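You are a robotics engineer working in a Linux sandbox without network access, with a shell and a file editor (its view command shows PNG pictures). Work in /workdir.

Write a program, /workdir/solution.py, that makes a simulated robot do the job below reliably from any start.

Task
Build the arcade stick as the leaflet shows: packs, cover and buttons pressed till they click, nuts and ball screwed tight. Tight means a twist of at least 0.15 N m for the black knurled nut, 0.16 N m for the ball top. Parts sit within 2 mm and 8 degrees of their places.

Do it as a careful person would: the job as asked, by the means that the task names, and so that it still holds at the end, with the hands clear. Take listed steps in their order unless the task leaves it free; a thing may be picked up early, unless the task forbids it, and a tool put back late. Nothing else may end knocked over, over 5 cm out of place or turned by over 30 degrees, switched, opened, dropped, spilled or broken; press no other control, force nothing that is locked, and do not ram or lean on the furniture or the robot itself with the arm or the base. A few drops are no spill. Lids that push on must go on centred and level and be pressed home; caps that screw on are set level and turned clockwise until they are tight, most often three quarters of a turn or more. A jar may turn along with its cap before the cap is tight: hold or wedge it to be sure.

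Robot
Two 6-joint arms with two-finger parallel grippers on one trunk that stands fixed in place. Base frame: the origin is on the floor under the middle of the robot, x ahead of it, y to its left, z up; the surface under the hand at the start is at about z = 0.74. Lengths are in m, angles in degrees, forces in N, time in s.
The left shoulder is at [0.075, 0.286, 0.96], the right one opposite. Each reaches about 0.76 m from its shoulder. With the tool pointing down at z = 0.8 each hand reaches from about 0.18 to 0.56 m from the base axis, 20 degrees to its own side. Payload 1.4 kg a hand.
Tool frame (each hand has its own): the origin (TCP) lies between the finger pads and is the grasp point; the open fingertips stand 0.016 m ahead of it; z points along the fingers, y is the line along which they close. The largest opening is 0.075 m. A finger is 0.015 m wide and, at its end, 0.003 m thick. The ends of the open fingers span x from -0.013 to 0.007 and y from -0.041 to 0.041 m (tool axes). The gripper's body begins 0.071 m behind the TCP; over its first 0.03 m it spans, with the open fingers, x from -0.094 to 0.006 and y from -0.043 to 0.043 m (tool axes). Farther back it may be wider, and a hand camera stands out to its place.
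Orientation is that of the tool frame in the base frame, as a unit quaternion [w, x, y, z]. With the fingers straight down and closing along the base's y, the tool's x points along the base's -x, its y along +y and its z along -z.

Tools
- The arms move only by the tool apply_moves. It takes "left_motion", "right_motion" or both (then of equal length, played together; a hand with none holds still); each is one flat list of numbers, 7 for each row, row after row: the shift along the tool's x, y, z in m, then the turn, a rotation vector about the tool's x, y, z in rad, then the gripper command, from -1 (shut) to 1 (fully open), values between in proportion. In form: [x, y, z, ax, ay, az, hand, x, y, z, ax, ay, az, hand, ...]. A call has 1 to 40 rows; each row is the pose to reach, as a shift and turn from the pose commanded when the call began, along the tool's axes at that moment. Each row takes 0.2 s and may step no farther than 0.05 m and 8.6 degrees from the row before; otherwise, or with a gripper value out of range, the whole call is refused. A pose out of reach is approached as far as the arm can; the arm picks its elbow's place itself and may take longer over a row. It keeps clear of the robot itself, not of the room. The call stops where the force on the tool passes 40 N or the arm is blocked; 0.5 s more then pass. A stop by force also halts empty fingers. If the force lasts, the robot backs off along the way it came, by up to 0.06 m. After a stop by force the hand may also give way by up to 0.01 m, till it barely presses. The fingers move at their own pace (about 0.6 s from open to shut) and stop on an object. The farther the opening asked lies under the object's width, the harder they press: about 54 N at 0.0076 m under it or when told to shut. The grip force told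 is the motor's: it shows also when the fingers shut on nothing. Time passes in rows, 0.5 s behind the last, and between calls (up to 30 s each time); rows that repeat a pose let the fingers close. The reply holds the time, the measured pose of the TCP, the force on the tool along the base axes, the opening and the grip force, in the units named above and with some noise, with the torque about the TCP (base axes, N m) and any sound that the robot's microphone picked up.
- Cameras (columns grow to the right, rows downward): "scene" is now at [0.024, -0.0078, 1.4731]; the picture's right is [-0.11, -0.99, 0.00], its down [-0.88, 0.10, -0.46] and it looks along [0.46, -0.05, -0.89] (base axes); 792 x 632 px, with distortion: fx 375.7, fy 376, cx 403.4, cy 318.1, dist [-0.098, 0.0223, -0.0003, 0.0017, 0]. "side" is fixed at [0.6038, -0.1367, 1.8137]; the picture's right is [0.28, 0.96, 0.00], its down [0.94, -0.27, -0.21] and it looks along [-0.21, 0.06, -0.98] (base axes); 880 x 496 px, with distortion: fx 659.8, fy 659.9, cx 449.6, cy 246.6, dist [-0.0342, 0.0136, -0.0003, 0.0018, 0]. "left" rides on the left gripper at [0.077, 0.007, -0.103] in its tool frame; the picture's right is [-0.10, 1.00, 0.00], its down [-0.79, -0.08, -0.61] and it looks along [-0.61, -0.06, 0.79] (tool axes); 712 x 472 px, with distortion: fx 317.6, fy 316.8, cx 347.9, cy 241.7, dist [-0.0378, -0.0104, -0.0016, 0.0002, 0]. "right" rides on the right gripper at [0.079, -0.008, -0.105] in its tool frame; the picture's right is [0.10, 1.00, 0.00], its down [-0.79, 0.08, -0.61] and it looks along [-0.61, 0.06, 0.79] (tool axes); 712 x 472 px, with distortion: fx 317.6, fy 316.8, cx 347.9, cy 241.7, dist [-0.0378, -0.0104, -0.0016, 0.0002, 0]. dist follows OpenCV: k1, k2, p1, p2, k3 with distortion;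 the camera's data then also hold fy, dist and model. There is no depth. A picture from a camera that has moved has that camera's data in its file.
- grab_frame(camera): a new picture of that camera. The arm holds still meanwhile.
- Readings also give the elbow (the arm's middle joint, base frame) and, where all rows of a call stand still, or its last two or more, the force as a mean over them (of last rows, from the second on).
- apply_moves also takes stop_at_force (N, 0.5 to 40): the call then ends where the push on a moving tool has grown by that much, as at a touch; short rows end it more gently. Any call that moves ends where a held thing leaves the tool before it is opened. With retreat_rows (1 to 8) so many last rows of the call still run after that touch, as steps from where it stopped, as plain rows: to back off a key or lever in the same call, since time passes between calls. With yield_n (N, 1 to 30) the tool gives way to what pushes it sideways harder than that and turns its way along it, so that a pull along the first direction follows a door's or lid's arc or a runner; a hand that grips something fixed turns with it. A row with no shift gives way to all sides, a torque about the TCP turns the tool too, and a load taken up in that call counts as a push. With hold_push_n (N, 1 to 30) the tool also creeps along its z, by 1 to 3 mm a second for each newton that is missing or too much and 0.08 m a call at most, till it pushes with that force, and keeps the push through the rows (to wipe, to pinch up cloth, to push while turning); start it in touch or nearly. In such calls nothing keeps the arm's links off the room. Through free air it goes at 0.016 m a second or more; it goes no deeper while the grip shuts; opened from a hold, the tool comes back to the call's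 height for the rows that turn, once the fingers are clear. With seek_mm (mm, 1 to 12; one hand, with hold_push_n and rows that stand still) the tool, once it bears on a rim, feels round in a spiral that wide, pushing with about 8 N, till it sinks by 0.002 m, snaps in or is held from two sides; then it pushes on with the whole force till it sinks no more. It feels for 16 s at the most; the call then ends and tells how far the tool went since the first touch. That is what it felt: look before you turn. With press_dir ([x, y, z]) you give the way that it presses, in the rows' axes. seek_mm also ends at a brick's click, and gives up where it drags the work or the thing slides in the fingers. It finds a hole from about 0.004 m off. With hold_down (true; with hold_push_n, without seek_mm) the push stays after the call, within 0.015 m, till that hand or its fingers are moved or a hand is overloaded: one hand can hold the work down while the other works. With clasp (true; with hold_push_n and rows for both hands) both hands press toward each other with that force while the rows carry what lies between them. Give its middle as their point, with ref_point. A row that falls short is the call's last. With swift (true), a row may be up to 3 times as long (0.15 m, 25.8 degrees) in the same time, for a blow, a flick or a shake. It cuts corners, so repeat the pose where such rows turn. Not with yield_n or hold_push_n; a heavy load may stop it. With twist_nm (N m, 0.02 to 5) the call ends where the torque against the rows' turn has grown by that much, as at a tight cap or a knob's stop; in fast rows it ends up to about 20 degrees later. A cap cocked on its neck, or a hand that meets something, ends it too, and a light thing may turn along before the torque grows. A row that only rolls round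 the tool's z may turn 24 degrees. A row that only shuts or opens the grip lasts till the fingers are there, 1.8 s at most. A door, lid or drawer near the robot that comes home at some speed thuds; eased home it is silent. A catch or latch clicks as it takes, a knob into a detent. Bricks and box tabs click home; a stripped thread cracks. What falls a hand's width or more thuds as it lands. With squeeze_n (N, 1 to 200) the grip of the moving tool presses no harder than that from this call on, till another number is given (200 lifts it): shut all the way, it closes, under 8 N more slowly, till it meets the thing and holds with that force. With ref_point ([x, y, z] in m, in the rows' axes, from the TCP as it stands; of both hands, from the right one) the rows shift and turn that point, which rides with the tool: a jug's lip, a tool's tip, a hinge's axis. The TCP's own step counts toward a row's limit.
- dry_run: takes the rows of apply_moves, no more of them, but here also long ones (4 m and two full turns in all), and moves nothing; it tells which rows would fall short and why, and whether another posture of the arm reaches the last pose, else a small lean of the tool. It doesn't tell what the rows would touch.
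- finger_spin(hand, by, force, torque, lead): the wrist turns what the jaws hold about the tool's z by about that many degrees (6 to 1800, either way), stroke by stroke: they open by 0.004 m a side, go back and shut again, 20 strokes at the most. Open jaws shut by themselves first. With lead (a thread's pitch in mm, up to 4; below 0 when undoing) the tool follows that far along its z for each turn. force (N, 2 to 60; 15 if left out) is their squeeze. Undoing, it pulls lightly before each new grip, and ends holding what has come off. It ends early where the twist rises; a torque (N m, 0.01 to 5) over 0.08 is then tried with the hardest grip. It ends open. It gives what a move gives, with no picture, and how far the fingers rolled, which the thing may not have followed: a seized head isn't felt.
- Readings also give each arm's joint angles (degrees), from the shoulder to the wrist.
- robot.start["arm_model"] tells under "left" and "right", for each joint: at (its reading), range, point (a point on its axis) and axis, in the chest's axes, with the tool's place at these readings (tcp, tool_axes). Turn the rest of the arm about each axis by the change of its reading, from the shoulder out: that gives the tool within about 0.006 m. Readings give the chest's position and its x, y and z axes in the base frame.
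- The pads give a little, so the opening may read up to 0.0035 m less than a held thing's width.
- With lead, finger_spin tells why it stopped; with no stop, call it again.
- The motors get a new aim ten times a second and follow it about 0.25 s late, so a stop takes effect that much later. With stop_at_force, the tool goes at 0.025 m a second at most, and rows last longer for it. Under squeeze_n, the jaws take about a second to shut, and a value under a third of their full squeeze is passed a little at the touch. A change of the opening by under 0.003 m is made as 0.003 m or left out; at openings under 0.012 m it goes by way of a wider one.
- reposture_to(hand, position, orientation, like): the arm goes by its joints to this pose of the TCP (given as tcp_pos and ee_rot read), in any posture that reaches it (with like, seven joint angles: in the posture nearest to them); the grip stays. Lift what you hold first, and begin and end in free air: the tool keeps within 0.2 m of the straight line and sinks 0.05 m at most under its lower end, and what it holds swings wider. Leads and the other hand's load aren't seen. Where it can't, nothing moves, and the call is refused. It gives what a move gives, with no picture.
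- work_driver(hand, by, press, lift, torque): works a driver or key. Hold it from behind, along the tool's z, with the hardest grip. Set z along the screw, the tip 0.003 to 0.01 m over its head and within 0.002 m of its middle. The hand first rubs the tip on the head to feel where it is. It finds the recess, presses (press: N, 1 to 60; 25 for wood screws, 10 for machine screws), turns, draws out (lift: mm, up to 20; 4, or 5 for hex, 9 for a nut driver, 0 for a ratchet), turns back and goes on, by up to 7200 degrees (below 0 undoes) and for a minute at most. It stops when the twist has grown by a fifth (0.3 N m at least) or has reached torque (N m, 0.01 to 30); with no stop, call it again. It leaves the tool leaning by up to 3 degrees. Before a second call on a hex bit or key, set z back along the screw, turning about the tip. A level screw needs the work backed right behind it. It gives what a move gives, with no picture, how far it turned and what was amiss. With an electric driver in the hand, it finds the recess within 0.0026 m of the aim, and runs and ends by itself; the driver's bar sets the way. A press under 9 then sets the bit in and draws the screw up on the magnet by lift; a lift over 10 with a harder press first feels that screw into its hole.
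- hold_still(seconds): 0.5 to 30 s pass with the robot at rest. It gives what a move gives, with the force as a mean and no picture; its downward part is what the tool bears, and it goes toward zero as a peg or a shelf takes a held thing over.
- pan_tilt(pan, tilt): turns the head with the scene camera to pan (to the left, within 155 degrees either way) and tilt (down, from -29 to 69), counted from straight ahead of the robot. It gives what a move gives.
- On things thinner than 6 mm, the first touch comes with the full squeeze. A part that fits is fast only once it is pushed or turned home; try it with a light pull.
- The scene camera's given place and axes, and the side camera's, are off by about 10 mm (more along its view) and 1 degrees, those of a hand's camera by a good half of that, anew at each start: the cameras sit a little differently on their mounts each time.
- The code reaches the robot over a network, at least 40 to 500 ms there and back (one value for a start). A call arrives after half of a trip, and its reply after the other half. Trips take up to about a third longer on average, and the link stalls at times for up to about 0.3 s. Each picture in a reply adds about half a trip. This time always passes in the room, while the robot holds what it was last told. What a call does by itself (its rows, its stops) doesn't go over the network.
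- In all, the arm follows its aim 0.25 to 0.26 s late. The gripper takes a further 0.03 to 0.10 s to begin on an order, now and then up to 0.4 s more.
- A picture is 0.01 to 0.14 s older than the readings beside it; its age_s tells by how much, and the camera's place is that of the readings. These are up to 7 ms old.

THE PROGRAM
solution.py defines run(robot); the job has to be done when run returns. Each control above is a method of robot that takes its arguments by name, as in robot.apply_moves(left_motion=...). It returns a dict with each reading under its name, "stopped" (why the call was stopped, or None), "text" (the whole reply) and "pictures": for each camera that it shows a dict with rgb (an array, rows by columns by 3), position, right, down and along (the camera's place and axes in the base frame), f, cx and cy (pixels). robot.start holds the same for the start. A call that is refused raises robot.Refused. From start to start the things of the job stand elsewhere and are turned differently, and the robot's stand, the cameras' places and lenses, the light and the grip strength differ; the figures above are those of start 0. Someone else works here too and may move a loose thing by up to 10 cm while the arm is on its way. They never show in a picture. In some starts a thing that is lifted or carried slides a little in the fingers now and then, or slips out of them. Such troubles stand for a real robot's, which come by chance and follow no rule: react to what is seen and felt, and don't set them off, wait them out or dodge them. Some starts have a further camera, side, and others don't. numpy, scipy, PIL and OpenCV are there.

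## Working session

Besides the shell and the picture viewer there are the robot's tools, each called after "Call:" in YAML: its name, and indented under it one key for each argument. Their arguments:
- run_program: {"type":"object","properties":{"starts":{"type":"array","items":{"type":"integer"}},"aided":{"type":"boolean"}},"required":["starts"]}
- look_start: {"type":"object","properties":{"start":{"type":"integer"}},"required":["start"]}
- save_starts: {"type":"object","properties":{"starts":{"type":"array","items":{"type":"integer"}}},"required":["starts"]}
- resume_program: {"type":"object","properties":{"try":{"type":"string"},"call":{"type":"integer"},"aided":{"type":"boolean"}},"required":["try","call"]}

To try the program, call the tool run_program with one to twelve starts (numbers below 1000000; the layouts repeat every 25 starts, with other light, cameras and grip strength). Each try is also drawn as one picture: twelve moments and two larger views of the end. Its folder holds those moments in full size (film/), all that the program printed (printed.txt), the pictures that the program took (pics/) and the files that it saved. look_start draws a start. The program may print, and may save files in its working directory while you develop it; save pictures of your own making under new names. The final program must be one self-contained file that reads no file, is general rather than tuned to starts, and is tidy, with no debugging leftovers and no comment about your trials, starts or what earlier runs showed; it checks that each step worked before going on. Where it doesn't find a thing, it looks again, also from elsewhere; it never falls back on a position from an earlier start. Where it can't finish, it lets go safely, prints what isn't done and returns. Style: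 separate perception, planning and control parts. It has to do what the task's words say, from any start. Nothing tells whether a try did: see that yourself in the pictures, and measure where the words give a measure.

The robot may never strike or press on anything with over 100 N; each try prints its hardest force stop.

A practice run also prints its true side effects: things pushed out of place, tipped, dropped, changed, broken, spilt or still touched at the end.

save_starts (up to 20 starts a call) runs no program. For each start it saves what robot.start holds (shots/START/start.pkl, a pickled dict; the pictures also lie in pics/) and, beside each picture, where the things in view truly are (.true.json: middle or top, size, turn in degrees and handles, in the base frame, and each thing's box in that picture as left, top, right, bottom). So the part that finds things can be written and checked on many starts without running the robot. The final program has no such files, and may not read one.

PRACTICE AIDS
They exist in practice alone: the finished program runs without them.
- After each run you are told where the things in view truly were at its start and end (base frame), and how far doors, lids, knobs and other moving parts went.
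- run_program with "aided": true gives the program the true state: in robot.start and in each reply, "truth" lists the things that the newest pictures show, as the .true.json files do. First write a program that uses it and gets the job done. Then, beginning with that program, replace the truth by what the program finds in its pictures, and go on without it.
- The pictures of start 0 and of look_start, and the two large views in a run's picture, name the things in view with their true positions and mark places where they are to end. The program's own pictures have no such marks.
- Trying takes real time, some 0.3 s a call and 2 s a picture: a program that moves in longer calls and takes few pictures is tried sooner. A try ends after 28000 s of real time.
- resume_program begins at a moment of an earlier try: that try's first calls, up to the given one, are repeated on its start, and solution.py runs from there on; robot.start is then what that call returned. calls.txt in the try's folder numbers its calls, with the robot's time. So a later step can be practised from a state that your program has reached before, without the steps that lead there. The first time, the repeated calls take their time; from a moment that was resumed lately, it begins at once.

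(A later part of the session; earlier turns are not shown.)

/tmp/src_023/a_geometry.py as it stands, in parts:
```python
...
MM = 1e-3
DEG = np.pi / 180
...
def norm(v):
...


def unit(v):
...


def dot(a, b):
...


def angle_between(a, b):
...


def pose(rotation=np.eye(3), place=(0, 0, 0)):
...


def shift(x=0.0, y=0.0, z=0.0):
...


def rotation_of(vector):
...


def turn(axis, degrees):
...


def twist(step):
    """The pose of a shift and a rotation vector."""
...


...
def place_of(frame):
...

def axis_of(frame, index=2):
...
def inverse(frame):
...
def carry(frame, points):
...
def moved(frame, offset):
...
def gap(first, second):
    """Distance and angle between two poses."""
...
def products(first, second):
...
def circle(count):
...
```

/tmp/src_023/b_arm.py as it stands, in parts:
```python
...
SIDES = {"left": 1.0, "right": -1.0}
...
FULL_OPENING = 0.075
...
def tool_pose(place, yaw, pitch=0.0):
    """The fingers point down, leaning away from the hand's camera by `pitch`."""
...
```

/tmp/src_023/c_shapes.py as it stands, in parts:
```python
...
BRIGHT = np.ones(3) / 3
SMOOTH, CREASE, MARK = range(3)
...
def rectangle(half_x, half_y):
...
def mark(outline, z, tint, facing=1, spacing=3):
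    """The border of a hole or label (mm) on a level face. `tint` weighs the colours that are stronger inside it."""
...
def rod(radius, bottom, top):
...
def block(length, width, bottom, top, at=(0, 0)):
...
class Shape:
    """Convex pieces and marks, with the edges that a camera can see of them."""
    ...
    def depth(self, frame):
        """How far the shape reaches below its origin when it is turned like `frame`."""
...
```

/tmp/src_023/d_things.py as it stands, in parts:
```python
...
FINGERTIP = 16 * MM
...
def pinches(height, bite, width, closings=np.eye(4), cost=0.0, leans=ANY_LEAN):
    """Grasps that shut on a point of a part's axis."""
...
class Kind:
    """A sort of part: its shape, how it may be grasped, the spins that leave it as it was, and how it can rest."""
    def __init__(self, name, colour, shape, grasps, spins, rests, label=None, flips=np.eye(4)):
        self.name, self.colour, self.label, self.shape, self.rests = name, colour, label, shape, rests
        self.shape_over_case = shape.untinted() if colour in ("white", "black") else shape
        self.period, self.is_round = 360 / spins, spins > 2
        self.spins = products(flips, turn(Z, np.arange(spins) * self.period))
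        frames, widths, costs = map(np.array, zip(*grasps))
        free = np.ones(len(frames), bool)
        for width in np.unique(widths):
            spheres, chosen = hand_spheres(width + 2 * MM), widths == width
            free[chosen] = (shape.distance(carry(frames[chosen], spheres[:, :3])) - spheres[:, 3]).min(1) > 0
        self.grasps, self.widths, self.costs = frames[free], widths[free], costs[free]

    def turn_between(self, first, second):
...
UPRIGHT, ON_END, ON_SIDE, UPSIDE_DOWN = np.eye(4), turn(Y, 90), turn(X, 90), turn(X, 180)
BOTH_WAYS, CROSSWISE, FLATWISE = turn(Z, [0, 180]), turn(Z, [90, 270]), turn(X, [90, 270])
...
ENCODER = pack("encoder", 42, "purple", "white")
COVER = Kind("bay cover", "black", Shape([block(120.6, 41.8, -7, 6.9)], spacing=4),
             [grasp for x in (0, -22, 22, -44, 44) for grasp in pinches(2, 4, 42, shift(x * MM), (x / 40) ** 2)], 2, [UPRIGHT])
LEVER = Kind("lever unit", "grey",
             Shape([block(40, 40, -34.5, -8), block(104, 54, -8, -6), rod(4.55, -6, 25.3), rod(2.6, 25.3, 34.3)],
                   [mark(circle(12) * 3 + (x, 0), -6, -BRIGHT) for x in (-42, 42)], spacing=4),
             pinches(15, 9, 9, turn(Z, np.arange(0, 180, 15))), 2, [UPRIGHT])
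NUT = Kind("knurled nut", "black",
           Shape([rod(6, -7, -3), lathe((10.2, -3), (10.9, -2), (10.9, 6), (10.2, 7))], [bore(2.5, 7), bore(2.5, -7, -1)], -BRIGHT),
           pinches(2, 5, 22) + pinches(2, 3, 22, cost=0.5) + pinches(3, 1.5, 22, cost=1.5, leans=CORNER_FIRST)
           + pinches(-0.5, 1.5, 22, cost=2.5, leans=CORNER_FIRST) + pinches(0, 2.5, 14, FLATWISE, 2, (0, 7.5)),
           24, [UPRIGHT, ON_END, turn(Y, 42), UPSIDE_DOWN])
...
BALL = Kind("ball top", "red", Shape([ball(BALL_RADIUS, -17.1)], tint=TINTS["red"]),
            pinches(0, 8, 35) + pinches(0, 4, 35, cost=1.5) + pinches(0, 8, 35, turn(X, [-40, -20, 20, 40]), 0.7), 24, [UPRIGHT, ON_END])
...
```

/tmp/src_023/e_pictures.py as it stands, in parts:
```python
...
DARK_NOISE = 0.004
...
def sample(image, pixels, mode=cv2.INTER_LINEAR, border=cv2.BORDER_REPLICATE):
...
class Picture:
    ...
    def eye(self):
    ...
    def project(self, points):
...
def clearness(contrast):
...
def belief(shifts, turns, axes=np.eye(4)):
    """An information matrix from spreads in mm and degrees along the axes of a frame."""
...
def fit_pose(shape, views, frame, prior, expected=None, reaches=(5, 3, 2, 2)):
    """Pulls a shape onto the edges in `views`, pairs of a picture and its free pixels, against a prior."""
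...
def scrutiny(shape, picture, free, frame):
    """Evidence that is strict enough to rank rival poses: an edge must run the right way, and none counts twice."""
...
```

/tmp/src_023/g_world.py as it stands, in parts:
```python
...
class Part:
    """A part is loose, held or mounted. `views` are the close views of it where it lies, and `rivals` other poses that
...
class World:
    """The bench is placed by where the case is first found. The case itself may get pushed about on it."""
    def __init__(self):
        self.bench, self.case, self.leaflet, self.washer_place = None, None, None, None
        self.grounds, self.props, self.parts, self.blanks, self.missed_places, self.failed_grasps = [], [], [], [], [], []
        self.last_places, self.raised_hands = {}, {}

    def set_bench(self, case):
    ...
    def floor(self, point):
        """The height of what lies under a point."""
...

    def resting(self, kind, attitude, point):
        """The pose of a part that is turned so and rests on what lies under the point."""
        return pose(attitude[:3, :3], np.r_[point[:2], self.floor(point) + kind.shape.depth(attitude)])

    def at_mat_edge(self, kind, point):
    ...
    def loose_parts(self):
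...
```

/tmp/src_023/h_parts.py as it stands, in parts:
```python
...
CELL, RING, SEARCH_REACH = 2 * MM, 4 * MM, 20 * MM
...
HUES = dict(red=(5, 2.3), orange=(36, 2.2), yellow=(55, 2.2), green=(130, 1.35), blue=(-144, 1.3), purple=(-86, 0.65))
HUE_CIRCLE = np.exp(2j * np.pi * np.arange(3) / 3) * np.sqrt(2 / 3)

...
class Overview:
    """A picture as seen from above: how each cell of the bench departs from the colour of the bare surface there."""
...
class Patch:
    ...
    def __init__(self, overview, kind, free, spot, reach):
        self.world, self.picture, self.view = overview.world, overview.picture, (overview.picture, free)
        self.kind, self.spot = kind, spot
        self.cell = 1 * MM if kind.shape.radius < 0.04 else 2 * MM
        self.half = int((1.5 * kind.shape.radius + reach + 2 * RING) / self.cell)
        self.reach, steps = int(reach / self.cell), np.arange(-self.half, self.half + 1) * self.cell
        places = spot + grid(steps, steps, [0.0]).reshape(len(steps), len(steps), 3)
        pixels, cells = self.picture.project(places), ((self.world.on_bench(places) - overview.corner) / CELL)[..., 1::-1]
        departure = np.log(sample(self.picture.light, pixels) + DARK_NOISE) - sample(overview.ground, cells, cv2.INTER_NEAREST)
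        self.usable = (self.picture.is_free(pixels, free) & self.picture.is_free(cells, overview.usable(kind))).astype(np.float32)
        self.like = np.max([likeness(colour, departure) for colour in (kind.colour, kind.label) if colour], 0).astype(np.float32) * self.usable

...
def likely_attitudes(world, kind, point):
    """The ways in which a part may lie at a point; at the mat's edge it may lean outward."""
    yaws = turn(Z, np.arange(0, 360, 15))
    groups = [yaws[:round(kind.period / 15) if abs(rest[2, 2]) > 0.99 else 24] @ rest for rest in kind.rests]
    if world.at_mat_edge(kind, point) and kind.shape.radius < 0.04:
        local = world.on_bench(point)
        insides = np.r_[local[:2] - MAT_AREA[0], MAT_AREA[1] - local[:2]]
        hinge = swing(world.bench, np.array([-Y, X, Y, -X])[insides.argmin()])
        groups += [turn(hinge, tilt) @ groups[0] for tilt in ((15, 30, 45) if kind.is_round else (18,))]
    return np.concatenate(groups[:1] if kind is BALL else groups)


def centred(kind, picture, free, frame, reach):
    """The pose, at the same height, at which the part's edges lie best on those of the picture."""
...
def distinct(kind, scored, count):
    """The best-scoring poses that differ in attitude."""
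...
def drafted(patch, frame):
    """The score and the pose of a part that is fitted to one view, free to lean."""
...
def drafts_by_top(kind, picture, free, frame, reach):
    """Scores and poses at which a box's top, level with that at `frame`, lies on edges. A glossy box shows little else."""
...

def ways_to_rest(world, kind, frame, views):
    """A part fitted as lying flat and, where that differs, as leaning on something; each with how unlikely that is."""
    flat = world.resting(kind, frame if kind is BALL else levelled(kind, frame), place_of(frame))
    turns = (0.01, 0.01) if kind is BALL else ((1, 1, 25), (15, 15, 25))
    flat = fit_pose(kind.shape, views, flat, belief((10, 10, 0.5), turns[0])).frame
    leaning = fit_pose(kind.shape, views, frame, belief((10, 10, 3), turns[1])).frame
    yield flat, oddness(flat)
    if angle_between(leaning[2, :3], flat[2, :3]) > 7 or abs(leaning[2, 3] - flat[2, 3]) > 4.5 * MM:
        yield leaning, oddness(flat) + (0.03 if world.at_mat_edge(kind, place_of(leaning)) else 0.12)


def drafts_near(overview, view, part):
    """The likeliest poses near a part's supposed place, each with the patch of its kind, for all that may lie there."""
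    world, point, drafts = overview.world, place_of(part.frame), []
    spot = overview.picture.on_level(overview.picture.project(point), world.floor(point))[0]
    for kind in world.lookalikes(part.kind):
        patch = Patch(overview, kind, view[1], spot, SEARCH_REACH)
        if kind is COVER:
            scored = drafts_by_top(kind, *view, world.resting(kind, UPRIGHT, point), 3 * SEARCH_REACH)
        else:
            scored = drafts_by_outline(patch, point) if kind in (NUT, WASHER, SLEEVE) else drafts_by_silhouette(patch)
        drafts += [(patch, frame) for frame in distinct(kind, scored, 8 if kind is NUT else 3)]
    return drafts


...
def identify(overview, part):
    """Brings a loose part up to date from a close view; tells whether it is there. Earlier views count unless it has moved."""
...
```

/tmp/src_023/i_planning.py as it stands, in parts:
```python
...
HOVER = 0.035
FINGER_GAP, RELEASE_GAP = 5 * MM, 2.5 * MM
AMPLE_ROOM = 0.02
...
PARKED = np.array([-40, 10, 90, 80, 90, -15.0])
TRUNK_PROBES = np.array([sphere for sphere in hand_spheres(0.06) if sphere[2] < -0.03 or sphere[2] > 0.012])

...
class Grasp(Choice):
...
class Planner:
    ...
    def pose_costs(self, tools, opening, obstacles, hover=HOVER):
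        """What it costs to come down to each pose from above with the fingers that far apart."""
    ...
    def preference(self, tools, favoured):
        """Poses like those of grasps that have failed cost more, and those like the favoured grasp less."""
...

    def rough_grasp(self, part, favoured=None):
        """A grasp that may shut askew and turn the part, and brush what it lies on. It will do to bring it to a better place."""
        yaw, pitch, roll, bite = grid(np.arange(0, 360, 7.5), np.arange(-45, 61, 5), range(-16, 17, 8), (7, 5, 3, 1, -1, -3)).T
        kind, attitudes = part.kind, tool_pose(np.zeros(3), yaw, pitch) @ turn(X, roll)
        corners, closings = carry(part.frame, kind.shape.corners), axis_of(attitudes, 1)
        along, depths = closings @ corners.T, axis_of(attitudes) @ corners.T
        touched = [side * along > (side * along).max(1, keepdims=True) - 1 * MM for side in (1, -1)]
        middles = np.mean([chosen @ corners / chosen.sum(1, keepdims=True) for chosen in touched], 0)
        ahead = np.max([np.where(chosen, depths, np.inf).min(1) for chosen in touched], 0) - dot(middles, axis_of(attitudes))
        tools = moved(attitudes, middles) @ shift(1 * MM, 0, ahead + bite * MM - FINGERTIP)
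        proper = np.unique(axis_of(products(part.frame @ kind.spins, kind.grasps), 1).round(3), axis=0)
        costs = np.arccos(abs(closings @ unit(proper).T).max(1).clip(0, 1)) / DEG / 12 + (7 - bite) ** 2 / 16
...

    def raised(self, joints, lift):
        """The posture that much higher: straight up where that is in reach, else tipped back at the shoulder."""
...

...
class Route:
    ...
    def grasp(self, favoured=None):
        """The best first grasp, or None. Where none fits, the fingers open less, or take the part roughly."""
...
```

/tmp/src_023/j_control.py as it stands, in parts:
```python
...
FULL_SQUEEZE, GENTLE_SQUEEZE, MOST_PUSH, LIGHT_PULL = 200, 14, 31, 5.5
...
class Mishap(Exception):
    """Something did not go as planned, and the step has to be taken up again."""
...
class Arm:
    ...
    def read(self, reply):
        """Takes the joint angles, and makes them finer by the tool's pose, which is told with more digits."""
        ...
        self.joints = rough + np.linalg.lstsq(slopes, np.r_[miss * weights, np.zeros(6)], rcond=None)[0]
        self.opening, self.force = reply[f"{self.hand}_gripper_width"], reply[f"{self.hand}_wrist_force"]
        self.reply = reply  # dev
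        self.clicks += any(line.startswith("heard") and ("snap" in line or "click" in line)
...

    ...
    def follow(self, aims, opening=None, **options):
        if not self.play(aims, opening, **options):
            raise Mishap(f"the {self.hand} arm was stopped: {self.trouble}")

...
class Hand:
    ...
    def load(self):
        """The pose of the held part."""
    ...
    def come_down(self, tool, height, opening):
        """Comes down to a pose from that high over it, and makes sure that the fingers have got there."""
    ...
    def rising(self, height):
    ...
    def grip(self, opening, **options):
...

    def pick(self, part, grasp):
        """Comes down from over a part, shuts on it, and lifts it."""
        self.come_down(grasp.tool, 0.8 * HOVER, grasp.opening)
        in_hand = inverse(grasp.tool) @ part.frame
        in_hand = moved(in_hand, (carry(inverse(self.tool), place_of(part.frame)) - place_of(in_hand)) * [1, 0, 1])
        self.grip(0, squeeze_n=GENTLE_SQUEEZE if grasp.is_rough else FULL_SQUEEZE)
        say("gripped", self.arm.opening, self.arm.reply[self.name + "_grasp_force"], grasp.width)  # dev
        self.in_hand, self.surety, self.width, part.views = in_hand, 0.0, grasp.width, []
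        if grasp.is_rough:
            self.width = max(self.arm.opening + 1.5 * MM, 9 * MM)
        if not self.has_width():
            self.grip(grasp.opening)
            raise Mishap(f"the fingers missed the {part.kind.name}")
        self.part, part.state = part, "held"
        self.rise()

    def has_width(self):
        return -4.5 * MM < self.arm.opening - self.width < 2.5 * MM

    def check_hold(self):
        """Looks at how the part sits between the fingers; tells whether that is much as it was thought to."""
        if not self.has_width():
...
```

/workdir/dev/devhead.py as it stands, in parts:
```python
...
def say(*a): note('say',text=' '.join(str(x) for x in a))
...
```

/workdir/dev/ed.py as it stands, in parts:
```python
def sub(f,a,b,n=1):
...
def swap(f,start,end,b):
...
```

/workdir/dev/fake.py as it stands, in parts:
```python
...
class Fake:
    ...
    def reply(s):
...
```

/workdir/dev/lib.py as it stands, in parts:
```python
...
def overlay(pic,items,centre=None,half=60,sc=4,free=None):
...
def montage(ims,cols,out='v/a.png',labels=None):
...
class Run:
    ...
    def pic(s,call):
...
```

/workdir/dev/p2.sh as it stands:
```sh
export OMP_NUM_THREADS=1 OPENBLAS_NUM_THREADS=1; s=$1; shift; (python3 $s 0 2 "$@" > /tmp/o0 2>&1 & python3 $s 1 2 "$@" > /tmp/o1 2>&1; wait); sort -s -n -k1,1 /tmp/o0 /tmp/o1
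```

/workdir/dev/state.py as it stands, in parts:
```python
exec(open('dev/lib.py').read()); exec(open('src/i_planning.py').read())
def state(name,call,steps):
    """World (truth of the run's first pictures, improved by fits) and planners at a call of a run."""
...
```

```bash
cd /workdir && cat > /tmp/e1.py <<'EOF'
exec(open('dev/ed.py').read())
# things
sub('d_things.py','''        self.period, self.is_round = 360 / spins, spins > 2
''','''        self.period, self.is_round, self.is_large = 360 / spins, spins > 2, shape.radius > 0.04
''')
swap('d_things.py','COVER = Kind(','NUT = Kind(','''COVER = Kind("bay cover", "black",
             Shape([block(120.6, 41.8, -7, 6.9)], [mark(rectangle(57.3, 17.9), -7, 0 * BRIGHT, -1, 2)], spacing=4),
             [grasp for x in (0, -22, 22, -44, 44) for grasp in pinches(2, 4, 42, shift(x * MM), (x / 40) ** 2)]
             + pinches(0, 4, 14, FLATWISE, 2), 2, [UPRIGHT, ON_END, ON_SIDE, UPSIDE_DOWN])
LEVER = Kind("lever unit", "grey",
             Shape([block(40, 40, -34.5, -8), block(104, 54, -8, -6), rod(4.55, -6, 25.3), rod(2.6, 25.3, 34.3)],
                   [mark(circle(12) * 3 + (x, 0), -6, -BRIGHT) for x in (-42, 42)], spacing=4),
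             pinches(15, 9, 9, turn(Z, np.arange(0, 180, 15))) + pinches(-22, 6, 40, turn(Z, [0, 90]), 2),
             2, [UPRIGHT, turn(X, 75), turn(X, 121), turn(Y, 141)])
''')
# world
sub('g_world.py','self.last_places, self.raised_hands = {}, {}','self.last_places, self.raised_hands, self.handled_kinds = {}, {}, set()')
sub('g_world.py','''    def resting(self, kind, attitude, point):''','''    def rests(self, kind):
        """The ways in which a part may be lying. The large ones are upright till they have been in the fingers."""
        return kind.rests[:1] if kind.is_large and kind not in self.handled_kinds else kind.rests

    def resting(self, kind, attitude, point):''')
# parts
sub('h_parts.py','self.cell = 1 * MM if kind.shape.radius < 0.04 else 2 * MM','self.cell = 2 * MM if kind.is_large else 1 * MM')
sub('h_parts.py','@ rest for rest in kind.rests]\n    if world.at_mat_edge(kind, point) and kind.shape.radius < 0.04:','@ rest for rest in world.rests(kind)]\n    if world.at_mat_edge(kind, point) and not kind.is_large:')
sub('h_parts.py','groups[:1] if kind is BALL else groups','groups[:1] if kind in (BALL, COVER) else groups')
sub('h_parts.py','''HUE_CIRCLE = ''','''TUMBLES = products(np.concatenate([turn(Y, np.arange(-48, 49, 12)), turn(X, [-40, -20, 20, 40, 90])]), turn(X, [0, 180]))
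HUE_CIRCLE = ''')
sub('h_parts.py','''def ways_to_rest(''','''def drafts_of_cover(patch, part):
    """Scores and poses of the cover. Once it has been in the fingers, it may also lean or lie another way up."""
    world = patch.world
    flat = drafts_by_top(COVER, *patch.view, world.resting(COVER, UPRIGHT, place_of(part.frame)), 3 * SEARCH_REACH)
    if COVER not in world.handled_kinds:
        return flat
    tumbled = [world.resting(COVER, frame @ tumble, place_of(frame)) for frame in distinct(COVER, flat, 2) for tumble in TUMBLES]
    starts = [centred(COVER, *patch.view, frame, SEARCH_REACH) for frame in tumbled] + distinct(COVER, flat, 3) + [part.frame]
    return [drafted(patch, frame) for frame in starts]


def ways_to_rest(''')
sub('h_parts.py','scored = drafts_by_top(kind, *view, world.resting(kind, UPRIGHT, point), 3 * SEARCH_REACH)','scored = drafts_of_cover(patch, part)')
# planning
sub('i_planning.py','TRUNK_PROBES =','ROUGH_RANGES = np.array([(-180, 180), (-45, 60), (-20, 20), (-4, 7), (-2, 4)]).T\nTRUNK_PROBES =')
swap('i_planning.py','    def rough_grasp(self','    def raised(','''    def rough_grasps(self, part, settings, favoured):
        """Poses, costs and widths for rows of yaw, pitch, roll, bite and offset (mm) from where the pads will touch."""
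        yaw, pitch, roll, bite, offset = settings.T
        kind, attitudes = part.kind, tool_pose(np.zeros(3), yaw, pitch) @ turn(X, roll)
        corners, closings = carry(part.frame, kind.shape.corners), axis_of(attitudes, 1)
        along, depths = closings @ corners.T, axis_of(attitudes) @ corners.T
        touched = [side * along > (side * along).max(1, keepdims=True) - 0.025 * kind.shape.radius for side in (1, -1)]
        first, second = (chosen @ corners / chosen.sum(1, keepdims=True) for chosen in touched)
        ahead = np.max([np.where(chosen, depths, np.inf).min(1) for chosen in touched], 0) - dot(first + second, axis_of(attitudes)) / 2
        tools = moved(attitudes, (first + second) / 2) @ shift(offset * MM, 0, ahead + bite * MM - FINGERTIP)
        proper = np.unique(axis_of(products(part.frame @ kind.spins, kind.grasps), 1).round(3), axis=0)
        askew = np.arccos(abs(closings @ unit(proper).T).max(1).clip(0, 1)) / DEG
        costs = askew / 15 + angle_between(first - second, closings) / 10 + 4 * np.exp(-bite / 2.5) + ((offset - 1) / 4) ** 2
        widths, obstacles = np.ceil(np.ptp(along, axis=1) / MM) * MM, self.world.obstacles(self.hand, part)
        costs[widths + 2 * ROUGH_GAP > FULL_OPENING] = np.inf
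        for width in np.unique(widths[np.isfinite(costs)]):
            costs[widths == width] += self.pose_costs(moved(tools[widths == width], 1.5 * MM * Z), width + 2 * ROUGH_GAP, obstacles)
        return tools, costs + self.preference(tools, favoured), widths

    def rough_grasp(self, part, favoured=None):
        """A grasp that may shut askew and turn the part, and brush what it lies on. It will do to bring it to a better place."""
        random = np.random.default_rng(0)
        settings = random.uniform(*ROUGH_RANGES, (20000, 5))
        for spread in (1, 1, 0.5, 0.3):
            best = settings[np.argsort(self.rough_grasps(part, settings, favoured)[1])[:20]]
            steps = spread * random.normal(0, (8, 5, 5, 1.5, 1.5), (100, *best.shape))
            settings = np.vstack([best, *np.clip(best + steps, *ROUGH_RANGES)])
        tool, cost, width = min(zip(*self.rough_grasps(part, settings, favoured)), key=lambda grasp: grasp[1])
        say("rough", self.hand, best[0], cost)  # dev
        return Grasp(self.hand, tool, cost, width, width + 2 * ROUGH_GAP, is_rough=True)

''')
sub('i_planning.py','FINGER_GAP, RELEASE_GAP = 5 * MM, 2.5 * MM','FINGER_GAP, ROUGH_GAP, RELEASE_GAP = 5 * MM, 3.5 * MM, 2.5 * MM')
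# control
sub('j_control.py','''        self.opening, self.force = reply[f"{self.hand}_gripper_width"], reply[f"{self.hand}_wrist_force"]
''','''        self.opening, self.squeeze, self.force = (reply[f"{self.hand}_{name}"] for name in ("gripper_width", "grasp_force", "wrist_force"))
''')
sub('j_control.py','''            raise Mishap(f"the {self.hand} arm was stopped: {self.trouble}")''','''            raise (OutOfReach if self.trouble == "out of reach" else Mishap)(f"the {self.hand} arm was stopped: {self.trouble}")''')
swap('j_control.py','    def pick(self','    def has_width','''    def pick(self, part, grasp):
        """Comes down from over a part, shuts on it, and lifts it. A rough grasp might squeeze the part out and away,
        so it shuts gently, and no farther than it must."""
        self.come_down(grasp.tool, 0.8 * HOVER, grasp.opening)
        in_hand = inverse(grasp.tool) @ part.frame
        in_hand = moved(in_hand, (carry(inverse(self.tool), place_of(part.frame)) - place_of(in_hand)) * [1, 0, 1])
        self.in_hand, self.surety, self.width, part.views = in_hand, 0.0, grasp.width, []
        self.world.handled_kinds.add(part.kind)
        if grasp.is_rough:
            self.grip(grasp.width - 7 * MM, squeeze_n=GENTLE_SQUEEZE)
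            self.width = self.arm.opening + 1.5 * MM
        else:
            self.grip(0, squeeze_n=FULL_SQUEEZE)
        say("gripped", self.arm.opening, self.arm.squeeze, grasp.width)  # dev
        if not self.has_width() or self.arm.squeeze < GENTLE_SQUEEZE / 2:
            self.grip(grasp.opening)
            raise Mishap(f"the fingers missed the {part.kind.name}")
        self.part, part.state = part, "held"
        self.arm.follow(self.rising(HOVER), 0)

''')
EOF
python3 /tmp/e1.py && cat dev/ed.py && grep -h "gripped" runs/02[123]_start*/say.txt | awk '{ if ($5<20) print }' | head
cat > /tmp/a8.py <<'EOF'
exec(open('dev/state.py').read()); LOUD[0]=1
k=int(sys.argv[1]); name,call,steps=(('023_start398',205,5),('021_start385',140,4))[k]
r,W,PL=state(name,call,steps)
nut=[p for p in W.loose_parts() if p.kind is NUT and p.frame[2,2]<.9][0]
print(name,place_of(nut.frame)/MM,axis_of(nut.frame))
for h in SIDES:
    t=time.process_time(); g=PL[h].rough_grasp(nut)
    print(h,'cost %.1f'%g.cost,'width',g.width,'off %.0f'%(90-angle_between(axis_of(g.tool,1),axis_of(nut.frame))),'lean %.0f'%angle_between(axis_of(g.tool),-Z),'cpu %.1f'%(time.process_time()-t),'nut in tool',carry(inverse(g.tool),place_of(nut.frame))/MM)
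EOF
bash dev/p2.sh /tmp/a8.py
```

```text
def sub(f,a,b,n=1):
    s=open('/workdir/src/'+f).read(); assert s.count(a)>=1,(f,a); assert n==0 or s.count(a)==n,(f,a,s.count(a)); open('/workdir/src/'+f,'w').write(s.replace(a,b))
def swap(f,start,end,b):
    s=open('/workdir/src/'+f).read(); assert s.count(start)==1,(f,start,s.count(start)); i=s.index(start); j=s.index(end,i+1) if end else len(s); open('/workdir/src/'+f,'w').write(s[:i]+b+s[j:])
349 745s gripped 0.0334 13.1 0.034937151411450915
477 1097s gripped 0.0257 15.9 0.026962943713148335
207 457s gripped 0.0129 0.2 0.022346295875577626
204 430s gripped 0.0137 17.0 0.014153546415564544
746 1432s gripped 0.0318 14.3 0.03301473264471283
rough left [ 52.64 -14.01  -4.92   2.03   3.32] 6.6547797297183235
left cost 6.7 width 0.023 off 35 lean 15 cpu 1.1 nut in tool [-4.77 -1.16 15.75]
rough right [ 49.31 -16.67 -18.36  -3.82   2.88] inf
right cost inf width 0.022 off 42 lean 25 cpu 0.3 nut in tool [-4.14 -1.34 20.48]
rough left [-56.93 -14.34   5.35   0.46   1.67] 5.777389611692283
left cost 5.8 width 0.023 off -28 lean 14 cpu 1.0 nut in tool [-1.45  0.93 16.85]
rough right [-58.16 -14.1    4.95   0.61  -1.31] 6.9382909832951984
right cost 6.9 width 0.023 off -29 lean 15 cpu 0.8 nut in tool [-1.14  0.96 17.36]
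021_start385 [194.59  23.09 749.61] [-0.63  0.22  0.74]
023_start398 [208.4  192.36 749.64] [-0.67  0.    0.74]
```

```bash
cd /workdir && grep -B8 -A3 -h -E "gripped 0.0257 15.9|gripped 0.0318 14.3" runs/02[123]_start*/say.txt | grep -E "take|gripped|>>|held" | cut -c1-150
cat > /tmp/c1.py <<'EOF'
exec(open('dev/lib.py').read())
i,n=map(int,sys.argv[1:3])
T=pickle.load(open('/tmp/cover404.pkl','rb')); print(type(T))
r=Run('023_start404'); W=World(); W.set_bench([l for l in r.L if l['tag']=='case'][0]['case']); W.handled_kinds.add(COVER)
fits=[l for l in r.L if l['tag']=='fit' and l['was']=='bay cover' and l['call']>=150 and norm(place_of(l['before'])-place_of(T))<.06]
for l in fits[i::n]:
    p=r.pic(l['call']); part=Part(COVER,l['before']); W.parts=[part]; t=time.process_time()
    ok=identify(Overview(W,p),part)
    print(l['call'],ok,'score %.2f'%part.support,'tilt %.0f'%angle_between(axis_of(part.frame),Z),'err %.1f mm %.1f deg'%(gap(part.frame,T)[0]/MM,COVER.turn_between(part.frame,T)),'rivals',len(part.rivals),'cpu %.1f'%(time.process_time()-t))
EOF
bash dev/p2.sh /tmp/c1.py
```

```text
467 1073s take white button right cost 13.1 lean 27 width 0.027 rough False
477 1097s gripped 0.0257 15.9 0.026962943713148335
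479 1099s held white button evidence 0.12 0.57 0.83 support 0.54 81 [ 3.13  0.14  0.09  0.08 -1.19  0.22]
741 1419s take red button right cost 16.4 lean 43 width 0.033 rough False
746 1432s gripped 0.0318 14.3 0.03301473264471283
748 1434s held red button evidence 0.03 1.12 1.16 support 0.56 72 [ 1.78  0.22  0.38  0.18 -0.77  0.23]
<class 'numpy.ndarray'>
<class 'numpy.ndarray'>
150 True score 0.97 tilt 171 err 14.1 mm 14.0 deg rivals 0 cpu 1.1
152 False score 0.69 tilt 0 err 24.8 mm 164.2 deg rivals 0 cpu 1.1
154 False score 0.42 tilt 0 err 24.8 mm 164.2 deg rivals 0 cpu 1.0
188 True score 0.90 tilt 15 err 13.4 mm 169.9 deg rivals 0 cpu 1.0
190 True score 0.78 tilt 13 err 25.6 mm 165.2 deg rivals 0 cpu 1.1
192 False score 0.69 tilt 0 err 51.1 mm 161.5 deg rivals 0 cpu 1.0
232 True score 0.91 tilt 132 err 49.4 mm 65.8 deg rivals 1 cpu 1.1
234 False score 0.62 tilt 0 err 39.3 mm 164.4 deg rivals 0 cpu 1.1
236 True score 0.91 tilt 163 err 33.8 mm 36.5 deg rivals 2 cpu 1.1
301 True score 1.02 tilt 170 err 15.3 mm 13.3 deg rivals 1 cpu 1.1
303 True score 0.81 tilt 144 err 54.6 mm 54.7 deg rivals 3 cpu 1.1
305 False score 0.46 tilt 0 err 27.1 mm 163.1 deg rivals 0 cpu 1.1
309 True score 1.44 tilt 90 err 16.8 mm 76.1 deg rivals 0 cpu 1.1
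311 True score 0.83 tilt 14 err 10.6 mm 169.6 deg rivals 0 cpu 1.1
313 True score 1.09 tilt 141 err 20.1 mm 21.2 deg rivals 0 cpu 1.1
317 True score 0.83 tilt 15 err 14.2 mm 163.9 deg rivals 2 cpu 1.2
319 False score 0.70 tilt 0 err 31.1 mm 162.4 deg rivals 0 cpu 1.1
321 False score 0.65 tilt 0 err 31.1 mm 162.4 deg rivals 0 cpu 1.1
325 True score 1.31 tilt 163 err 21.6 mm 10.7 deg rivals 0 cpu 1.1
327 True score 0.80 tilt 163 err 13.0 mm 12.7 deg rivals 0 cpu 1.1
329 True score 0.79 tilt 91 err 13.6 mm 102.5 deg rivals 0 cpu 1.1
401 True score 0.91 tilt 18 err 11.8 mm 176.0 deg rivals 1 cpu 1.2
403 True score 0.90 tilt 16 err 26.2 mm 175.0 deg rivals 0 cpu 1.1
405 False score 0.42 tilt 0 err 27.1 mm 163.1 deg rivals 0 cpu 1.1
409 True score 1.34 tilt 159 err 27.0 mm 1.1 deg rivals 0 cpu 1.1
411 True score 0.79 tilt 20 err 7.7 mm 171.7 deg rivals 0 cpu 1.1
413 True score 0.86 tilt 89 err 14.3 mm 81.5 deg rivals 0 cpu 1.0
417 True score 0.84 tilt 15 err 22.6 mm 164.8 deg rivals 1 cpu 1.2
419 True score 0.79 tilt 11 err 26.4 mm 171.3 deg rivals 0 cpu 1.1
421 True score 0.91 tilt 158 err 3.1 mm 19.9 deg rivals 0 cpu 1.2
423 True score 0.95 tilt 179 err 54.5 mm 57.2 deg rivals 1 cpu 1.2
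427 True score 1.23 tilt 170 err 20.1 mm 12.8 deg rivals 0 cpu 1.2
429 False score 0.75 tilt 11 err 25.7 mm 164.5 deg rivals 0 cpu 1.1
431 False score 0.72 tilt 11 err 25.7 mm 164.5 deg rivals 0 cpu 1.2
433 True score 0.78 tilt 15 err 8.6 mm 169.9 deg rivals 0 cpu 1.2
488 True score 1.07 tilt 22 err 13.4 mm 179.0 deg rivals 1 cpu 1.3
490 False score 0.72 tilt 13 err 27.2 mm 163.7 deg rivals 0 cpu 1.1
492 False score 0.61 tilt 13 err 27.2 mm 163.7 deg rivals 0 cpu 1.2
494 True score 1.00 tilt 145 err 24.4 mm 22.2 deg rivals 0 cpu 1.2
498 True score 0.89 tilt 1 err 51.2 mm 158.4 deg rivals 1 cpu 1.2
500 True score 0.88 tilt 133 err 48.4 mm 64.6 deg rivals 2 cpu 1.2
502 True score 1.06 tilt 161 err 7.9 mm 16.5 deg rivals 1 cpu 1.2
504 True score 0.92 tilt 151 err 56.9 mm 60.1 deg rivals 1 cpu 1.2
516 True score 1.17 tilt 168 err 12.7 mm 10.5 deg rivals 0 cpu 1.3
518 True score 0.79 tilt 167 err 12.4 mm 15.4 deg rivals 3 cpu 1.2
521 False score 0.67 tilt 0 err 27.5 mm 162.4 deg rivals 0 cpu 1.2
526 True score 1.57 tilt 160 err 12.1 mm 2.8 deg rivals 0 cpu 1.2
528 True score 0.97 tilt 169 err 20.8 mm 14.4 deg rivals 0 cpu 1.3
530 True score 1.09 tilt 164 err 30.7 mm 7.0 deg rivals 0 cpu 1.1
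533 False score 0.67 tilt 9 err 24.8 mm 161.9 deg rivals 0 cpu 1.3
916 True score 1.28 tilt 180 err 48.6 mm 28.0 deg rivals 0 cpu 1.4
```

```bash
cd /workdir && cat > /tmp/c2.py <<'EOF'
exec(open('dev/lib.py').read())
T=pickle.load(open('/tmp/cover404.pkl','rb')); r=Run('023_start404')
calls=[150,152,154,188,190,232,234,305]
print([ (c,'%.2f'%scrutiny(COVER.shape,r.pic(c),r.pic(c).free,fit_pose(COVER.shape,[(r.pic(c),r.pic(c).free)],T,belief(2,1)).frame)) for c in calls])
montage([overlay(r.pic(c),[(COVER.shape,T)][:c in(150,232)],centre=place_of(T),half=130,sc=1.4) for c in calls],4,labels=calls)
EOF
python3 /tmp/c2.py
```

```text
[(150, '1.04'), (152, '1.01'), (154, '1.04'), (188, '0.97'), (190, '1.07'), (232, '1.01'), (234, '0.81'), (305, '1.05')]
```

View /workdir/v/a.png

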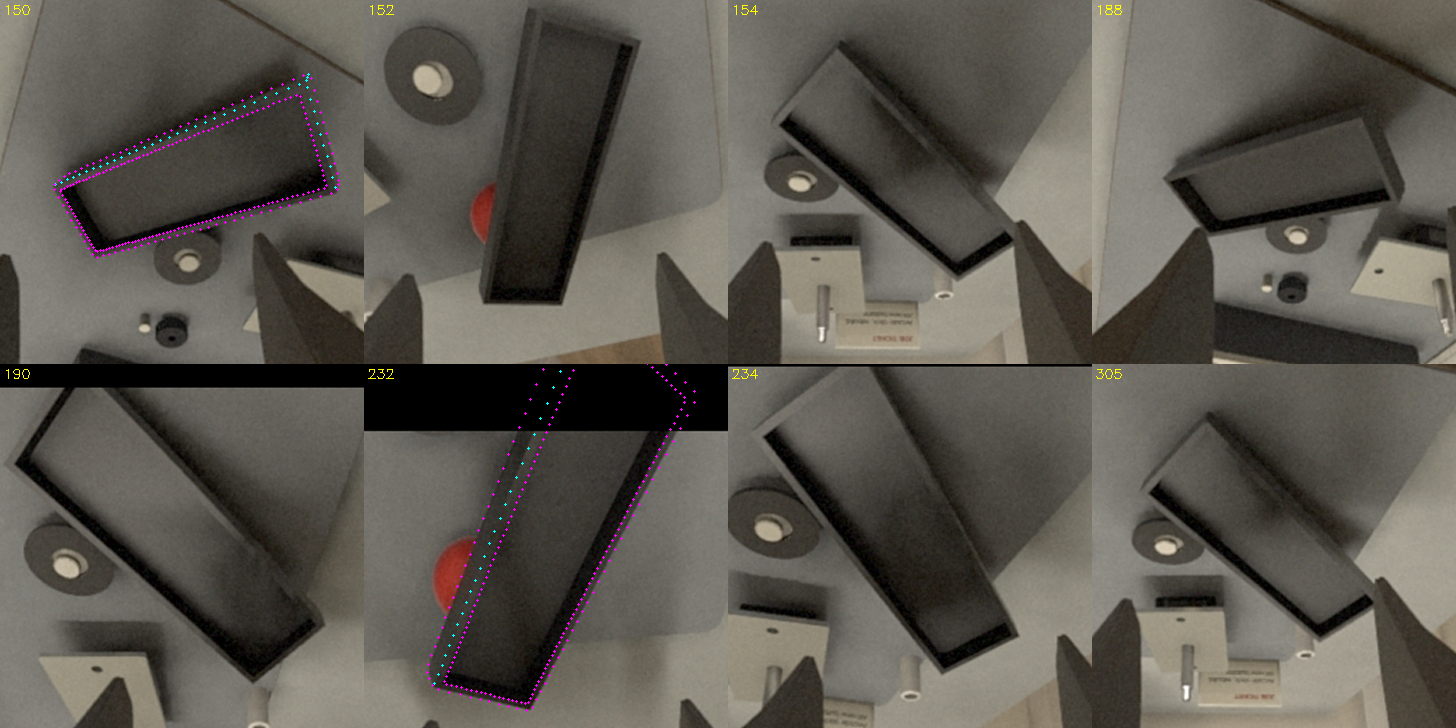

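```bash
cd /workdir && sed -n 40,141p src/a_geometry.py && cat > /tmp/c3.py <<'EOF'
exec(open('dev/lib.py').read())
i,n=map(int,sys.argv[1:3])
def grain_of(picture, free):
    grey = cv2.GaussianBlur(np.log(picture.light.mean(-1) + DARK_NOISE), (0, 0), 0.7)
    slope = (cv2.Sobel(grey, -1, 1, 0) + 1j * cv2.Sobel(grey, -1, 0, 1)) / 4
    grain = -np.exp(2j * np.angle(slope)) * clearness(abs(slope)) * (free > 0)
    return np.dstack([grain.real, grain.imag]).astype(np.float32)
def grain_scores(edges, picture, grain, frames):
    eyes = carry(inverse(frames), picture.eye[None])[:, 0]
    facing = np.einsum("efk,nk->nef", edges["faces"], eyes) > dot(edges["faces"], edges["point"][:, None])
    shown = (facing[..., 0] != facing[..., 1]) | (facing[..., 0] & (edges["sort"] != SMOOTH))
    pixels, along = (picture.project(carry(frames, edges["point"] + way * edges["tangent"])) for way in (0, 0.1 * MM))
    ways = np.exp(2j * np.angle((along - pixels) @ [1, 1j]))
    return (shown * (sample(grain, pixels) @ [1, -1j] * ways).real).sum(1) / np.sqrt(shown.sum(1) + 1)
def tumbled(world, kind, picture, free, point, N=24000, K=150, M=30):
    random, grain = np.random.default_rng(0), grain_of(picture, free)
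    edges = random.choice(kind.shape.edges[kind.shape.edges["sort"] != SMOOTH], 90, replace=False)
    frames = turn(Z, random.uniform(0, 360, N)) @ twist(random.normal(0, [0, 0, 0, 12 * DEG, 18 * DEG, 0], (N, 6))) @ random.choice(kind.rests, N)
    frames[:, :3, 3] = np.c_[point[:2] + random.uniform(-0.04, 0.04, (N, 2)), world.floor(point) + kind.shape.depth(frames)]
    frames = frames[np.argsort(-grain_scores(edges[:45], picture, cv2.GaussianBlur(grain, (0, 0), 7), frames))[:K]]
    for blur in (6, 5, 4, 3, 2.5, 2):
        steps = blur * random.normal(0, np.repeat([0.5 * MM, 0.8 * DEG], 3), (M, K, 6)); steps[0] = 0
        tried = pose(rotation_of(steps[..., 3:]) @ frames[:, :3, :3], place_of(frames) + steps[..., :3])
        scores = grain_scores(edges, picture, cv2.GaussianBlur(grain, (0, 0), blur), tried.reshape(-1, 4, 4)).reshape(M, K)
        frames = tried[scores.argmax(0), np.arange(K)]
    return frames[np.argsort(-scores.max(0))], np.sort(scores.max(0))[::-1]
T=pickle.load(open('/tmp/cover404.pkl','rb'))
r=Run('023_start404'); W=World(); W.set_bench([l for l in r.L if l['tag']=='case'][0]['case']); W.handled_kinds.add(COVER)
fits=[l for l in r.L if l['tag']=='fit' and l['was']=='bay cover' and 150<=l['call']<330 and norm(place_of(l['before'])-place_of(T))<.06]
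for l in fits[i::n]:
    p=r.pic(l['call']); t=time.process_time()
    F,S=tumbled(W,COVER,p,p.free,place_of(l['before'])); t=time.process_time()-t
    D=[fit_pose(COVER.shape,[(p,p.free)],f,belief(10,12),reaches=(6,3,2)).frame for f in F]; sc=np.array([scrutiny(COVER.shape,p,p.free,f) for f in D])
    good=[k for k,f in enumerate(D) if gap(f,T)[0]<.006 and COVER.turn_between(f,T)<6]; b=sc.argmax()
    print(l['call'],'before off %.0f'%(norm((place_of(l['before'])-place_of(T))[:2])/MM),'good ranks',good[:5],'best rank',b,'%.2f'%sc[b],'err %.1f %.1f'%(gap(D[b],T)[0]/MM,COVER.turn_between(D[b],T)),'cpu %.1f'%t)
EOF
bash dev/p2.sh /tmp/c3.py
```

```text
def angle_between(a, b):
    return np.arccos(np.clip(dot(unit(a), unit(b)), -1, 1)) / DEG


def pose(rotation=np.eye(3), place=(0, 0, 0)):
    rotation, place = np.asarray(rotation, float), np.asarray(place, float)
    result = np.zeros(np.broadcast_shapes(rotation.shape[:-2], place.shape[:-1]) + (4, 4))
    result[..., :3, :3], result[..., :3, 3], result[..., 3, 3] = rotation, place, 1
    return result


def shift(x=0.0, y=0.0, z=0.0):
    return pose(place=np.stack(np.broadcast_arrays(x, y, z), -1))


def rotation_of(vector):
    vector = np.array(vector, float)
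    return Rotation.from_rotvec(vector.reshape(-1, 3)).as_matrix().reshape(vector.shape[:-1] + (3, 3))


def turn(axis, degrees):
    return pose(rotation_of(np.asarray(degrees, float)[..., None] * DEG * axis))


def twist(step):
    """The pose of a shift and a rotation vector."""
    step = np.asarray(step, float)
    return pose(rotation_of(step[..., 3:]), step[..., :3])


def untwist(frame):
    vector = Rotation.from_matrix(frame[..., :3, :3].reshape(-1, 3, 3)).as_rotvec()
    return np.concatenate([place_of(frame), vector.reshape(frame.shape[:-2] + (3,))], -1)


def place_of(frame):
    return frame[..., :3, 3]


def axis_of(frame, index=2):
    return frame[..., :3, index]


def inverse(frame):
    rotation = np.swapaxes(frame[..., :3, :3], -1, -2)
    return pose(rotation, -(rotation @ frame[..., :3, 3:])[..., 0])


def swing(frame, vectors):
    return np.asarray(vectors, float) @ np.swapaxes(frame[..., :3, :3], -1, -2)


def carry(frame, points):
    return swing(frame, points) + (place_of(frame) if frame.ndim == 2 else place_of(frame)[..., None, :])


def moved(frame, offset):
    return pose(place=offset) @ frame


def about(point, rotation):
    return pose(place=point) @ rotation @ pose(place=-np.asarray(point))


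def swing_onto(start, end):
    """The shortest turn that takes one direction to another."""
    normal = np.cross(start, end)
    normal = np.where(norm(normal)[..., None] < 1e-9, np.cross(start, [0.48, 0.6, 0.64]), normal)
    return turn(unit(normal), angle_between(start, end))


def between(first, second, shares):
    step = untwist(inverse(first) @ second)
    return first @ twist(np.multiply.outer(shares, step))


def gap(first, second):
    """Distance and angle between two poses."""
    step = untwist(inverse(first) @ second)
    return norm(step[..., :3]), norm(step[..., 3:]) / DEG


def grid(*ranges):
    return np.stack(np.meshgrid(*ranges, indexing="ij"), -1).reshape(-1, len(ranges))


def products(first, second):
    return (first.reshape(-1, 1, 4, 4) @ second.reshape(1, -1, 4, 4)).reshape(-1, 4, 4)


def circle(count):
    angles = np.arange(count) * 2 * np.pi / count
    return np.stack([np.cos(angles), np.sin(angles)], -1)


def spread_directions(count):
    """Directions that cover a sphere evenly, from straight down to straight up."""
    heights, angles = np.linspace(-1, 1, count), np.arange(count) * np.pi * (3 - np.sqrt(5))
    return np.c_[np.sqrt(1 - heights ** 2)[:, None] * np.c_[np.cos(angles), np.sin(angles)], heights]


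150 before off 10 good ranks [12] best rank 12 1.02 err 1.2 1.4 cpu 0.9
152 before off 10 good ranks [11, 13, 24, 31, 50] best rank 13 1.04 err 1.0 2.7 cpu 1.0
154 before off 10 good ranks [22, 24, 30, 32, 63] best rank 30 1.06 err 1.4 1.6 cpu 0.9
188 before off 46 good ranks [] best rank 27 0.87 err 1.5 14.1 cpu 1.0
190 before off 46 good ranks [] best rank 2 0.83 err 38.0 11.8 cpu 0.9
192 before off 46 good ranks [] best rank 25 1.07 err 72.9 138.4 cpu 1.0
232 before off 44 good ranks [29] best rank 29 1.12 err 1.5 3.1 cpu 1.0
234 before off 32 good ranks [8, 9, 12, 15, 32] best rank 8 0.79 err 3.0 3.0 cpu 1.0
236 before off 32 good ranks [83] best rank 83 1.03 err 1.1 0.7 cpu 1.0
301 before off 15 good ranks [16, 55] best rank 6 0.80 err 18.2 68.1 cpu 0.9
303 before off 15 good ranks [12, 18, 19, 20, 29] best rank 20 1.06 err 1.5 2.8 cpu 1.0
305 before off 15 good ranks [23, 24, 25, 64] best rank 24 1.07 err 1.2 1.2 cpu 1.0
309 before off 24 good ranks [22] best rank 22 1.28 err 2.0 2.1 cpu 0.9
311 before off 24 good ranks [63] best rank 42 0.73 err 53.0 56.8 cpu 0.9
313 before off 24 good ranks [] best rank 48 0.76 err 10.4 14.3 cpu 1.0
317 before off 21 good ranks [3, 4, 8, 9] best rank 9 1.23 err 2.6 1.0 cpu 0.9
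319 before off 21 good ranks [16, 33] best rank 34 0.94 err 5.9 14.1 cpu 1.0
321 before off 21 good ranks [19, 20, 26, 28, 81] best rank 19 1.02 err 0.9 1.6 cpu 1.0
325 before off 37 good ranks [46, 73] best rank 73 1.35 err 0.5 3.2 cpu 1.1
327 before off 37 good ranks [] best rank 12 0.72 err 1.3 13.5 cpu 1.0
329 before off 37 good ranks [29] best rank 29 1.02 err 0.1 0.5 cpu 1.1
```

```bash
cd /workdir && for k in "bay cover" "lever unit"; do grep -h "identify $k" runs/02[123]_start*/say.txt | grep -v "^.*xxx" | awk '{for(i=1;i<=NF;i++) if($i=="score") s=$(i+1); else if($i=="views") v=$(i+1); if (s>=0.75) print s}' | sort -n | awk '{a[NR]=$1} END {print NR, a[1], a[int(NR*.05)+1], a[int(NR*.1)+1], a[int(NR*.25)+1], a[int(NR*.5)], a[NR]}'; done
cat > /tmp/c4.py <<'EOF'
src=open('/tmp/c3.py').read(); exec(src[:src.index('def tumbled')])
def grain_scores(edges, picture, grain, frames, mode):
    eyes = carry(inverse(frames), picture.eye[None])[:, 0]
    facing = np.einsum("efk,nk->nef", edges["faces"], eyes) > dot(edges["faces"], edges["point"][:, None])
    outline = facing[..., 0] != facing[..., 1]
    weights = outline + mode * facing.all(-1)
    pixels, along = (picture.project(carry(frames, edges["point"] + way * edges["tangent"])) for way in (0, 0.1 * MM))
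    ways = np.exp(2j * np.angle((along - pixels) @ [1, 1j]))
    return (weights * (sample(grain, pixels) @ [1, -1j] * ways).real).sum(1) / (weights.sum(1) + 1)
def tumbled(world, kind, picture, free, point, mode, N, K, M, blurs, every):
    random, grain = np.random.default_rng(0), grain_of(picture, free)
    edges = kind.shape.edges[kind.shape.edges["sort"] != SMOOTH][::every]; out=[]
    for rest in kind.rests:
        frames = turn(Z, random.uniform(0, 360, N)) @ twist(random.normal(0, [0, 0, 0, 12 * DEG, 18 * DEG, 0], (N, 6))) @ rest
        frames[:, :3, 3] = np.c_[point[:2] + random.normal(0, 0.02, (N, 2)), world.floor(point) + kind.shape.depth(frames)]
        out.append(frames[np.argsort(-grain_scores(edges[::2], picture, cv2.GaussianBlur(grain, (0, 0), blurs[0]), frames, mode))[:K]])
    frames=np.concatenate(out); K=len(frames)
    for blur in blurs[1:]:
        steps = blur * random.normal(0, np.repeat([0.5 * MM, 0.8 * DEG], 3), (M, K, 6)); steps[0] = 0
        tried = pose(rotation_of(steps[..., 3:]) @ frames[:, :3, :3], place_of(frames) + steps[..., :3])
        scores = grain_scores(edges, picture, cv2.GaussianBlur(grain, (0, 0), blur), tried.reshape(-1, 4, 4), mode).reshape(M, K)
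        frames = tried[scores.argmax(0), np.arange(K)]
    return frames[np.argsort(-scores.max(0))]
T=pickle.load(open('/tmp/cover404.pkl','rb'))
r=Run('023_start404'); W=World(); W.set_bench([l for l in r.L if l['tag']=='case'][0]['case'])
fits=[l for l in r.L if l['tag']=='fit' and l['was']=='bay cover' and 150<=l['call']<330 and norm(place_of(l['before'])-place_of(T))<.06]
P=[r.pic(l['call']) for l in fits]
for v in [(0.5,10000,40,30,(7,6,5,4,3,2.5,2),4),(0,10000,40,30,(7,6,5,4,3,2.5,2),4),(0.5,10000,40,20,(8,8,7,7,6,6,5,5,4,4,3,3,2,2),4),(1,10000,40,20,(8,8,7,7,6,6,5,5,4,4,3,3,2,2),4)][i::n]:
    res=[]; t=time.process_time()
    for l,p in zip(fits,P):
        F=tumbled(W,COVER,p,p.free,place_of(l['before']),*v)
        D=[fit_pose(COVER.shape,[(p,p.free)],f,belief(10,12),reaches=(6,3,2)).frame for f in F]; sc=np.array([scrutiny(COVER.shape,p,p.free,f) for f in D]); b=sc.argmax()
        res.append(int(b) if gap(D[b],T)[0]<.006 and COVER.turn_between(D[b],T)<6 else -1)
    print(v,sum(x>=0 for x in res),res,'cpu %.1f'%((time.process_time()-t)/len(P)))
EOF
bash dev/p2.sh /tmp/c4.py
```

```text
140 0.75 0.78 0.81 0.87 0.97 1.38
97 0.83 1.15 1.31 1.54 1.79 2.49
(0.5, 10000, 40, 30, (7, 6, 5, 4, 3, 2.5, 2), 4) 10 [40, 74, -1, -1, -1, -1, 92, -1, 38, -1, 37, -1, 24, -1, 114, 35, -1, 82, -1, 44, -1] cpu 1.6
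(0.5, 10000, 40, 20, (8, 8, 7, 7, 6, 6, 5, 5, 4, 4, 3, 3, 2, 2), 4) 8 [81, 102, 89, -1, -1, -1, -1, -1, 63, -1, 69, 77, -1, -1, -1, 68, -1, 71, -1, -1, -1] cpu 1.9
(0, 10000, 40, 30, (7, 6, 5, 4, 3, 2.5, 2), 4) 5 [23, 0, -1, -1, 22, -1, 1, -1, -1, -1, 9, -1, -1, -1, -1, -1, -1, -1, -1, -1, -1] cpu 1.6
(1, 10000, 40, 20, (8, 8, 7, 7, 6, 6, 5, 5, 4, 4, 3, 3, 2, 2), 4) 6 [-1, 55, -1, -1, -1, -1, 98, -1, -1, -1, 76, -1, -1, -1, -1, 34, -1, 100, -1, -1, 42] cpu 1.9
```

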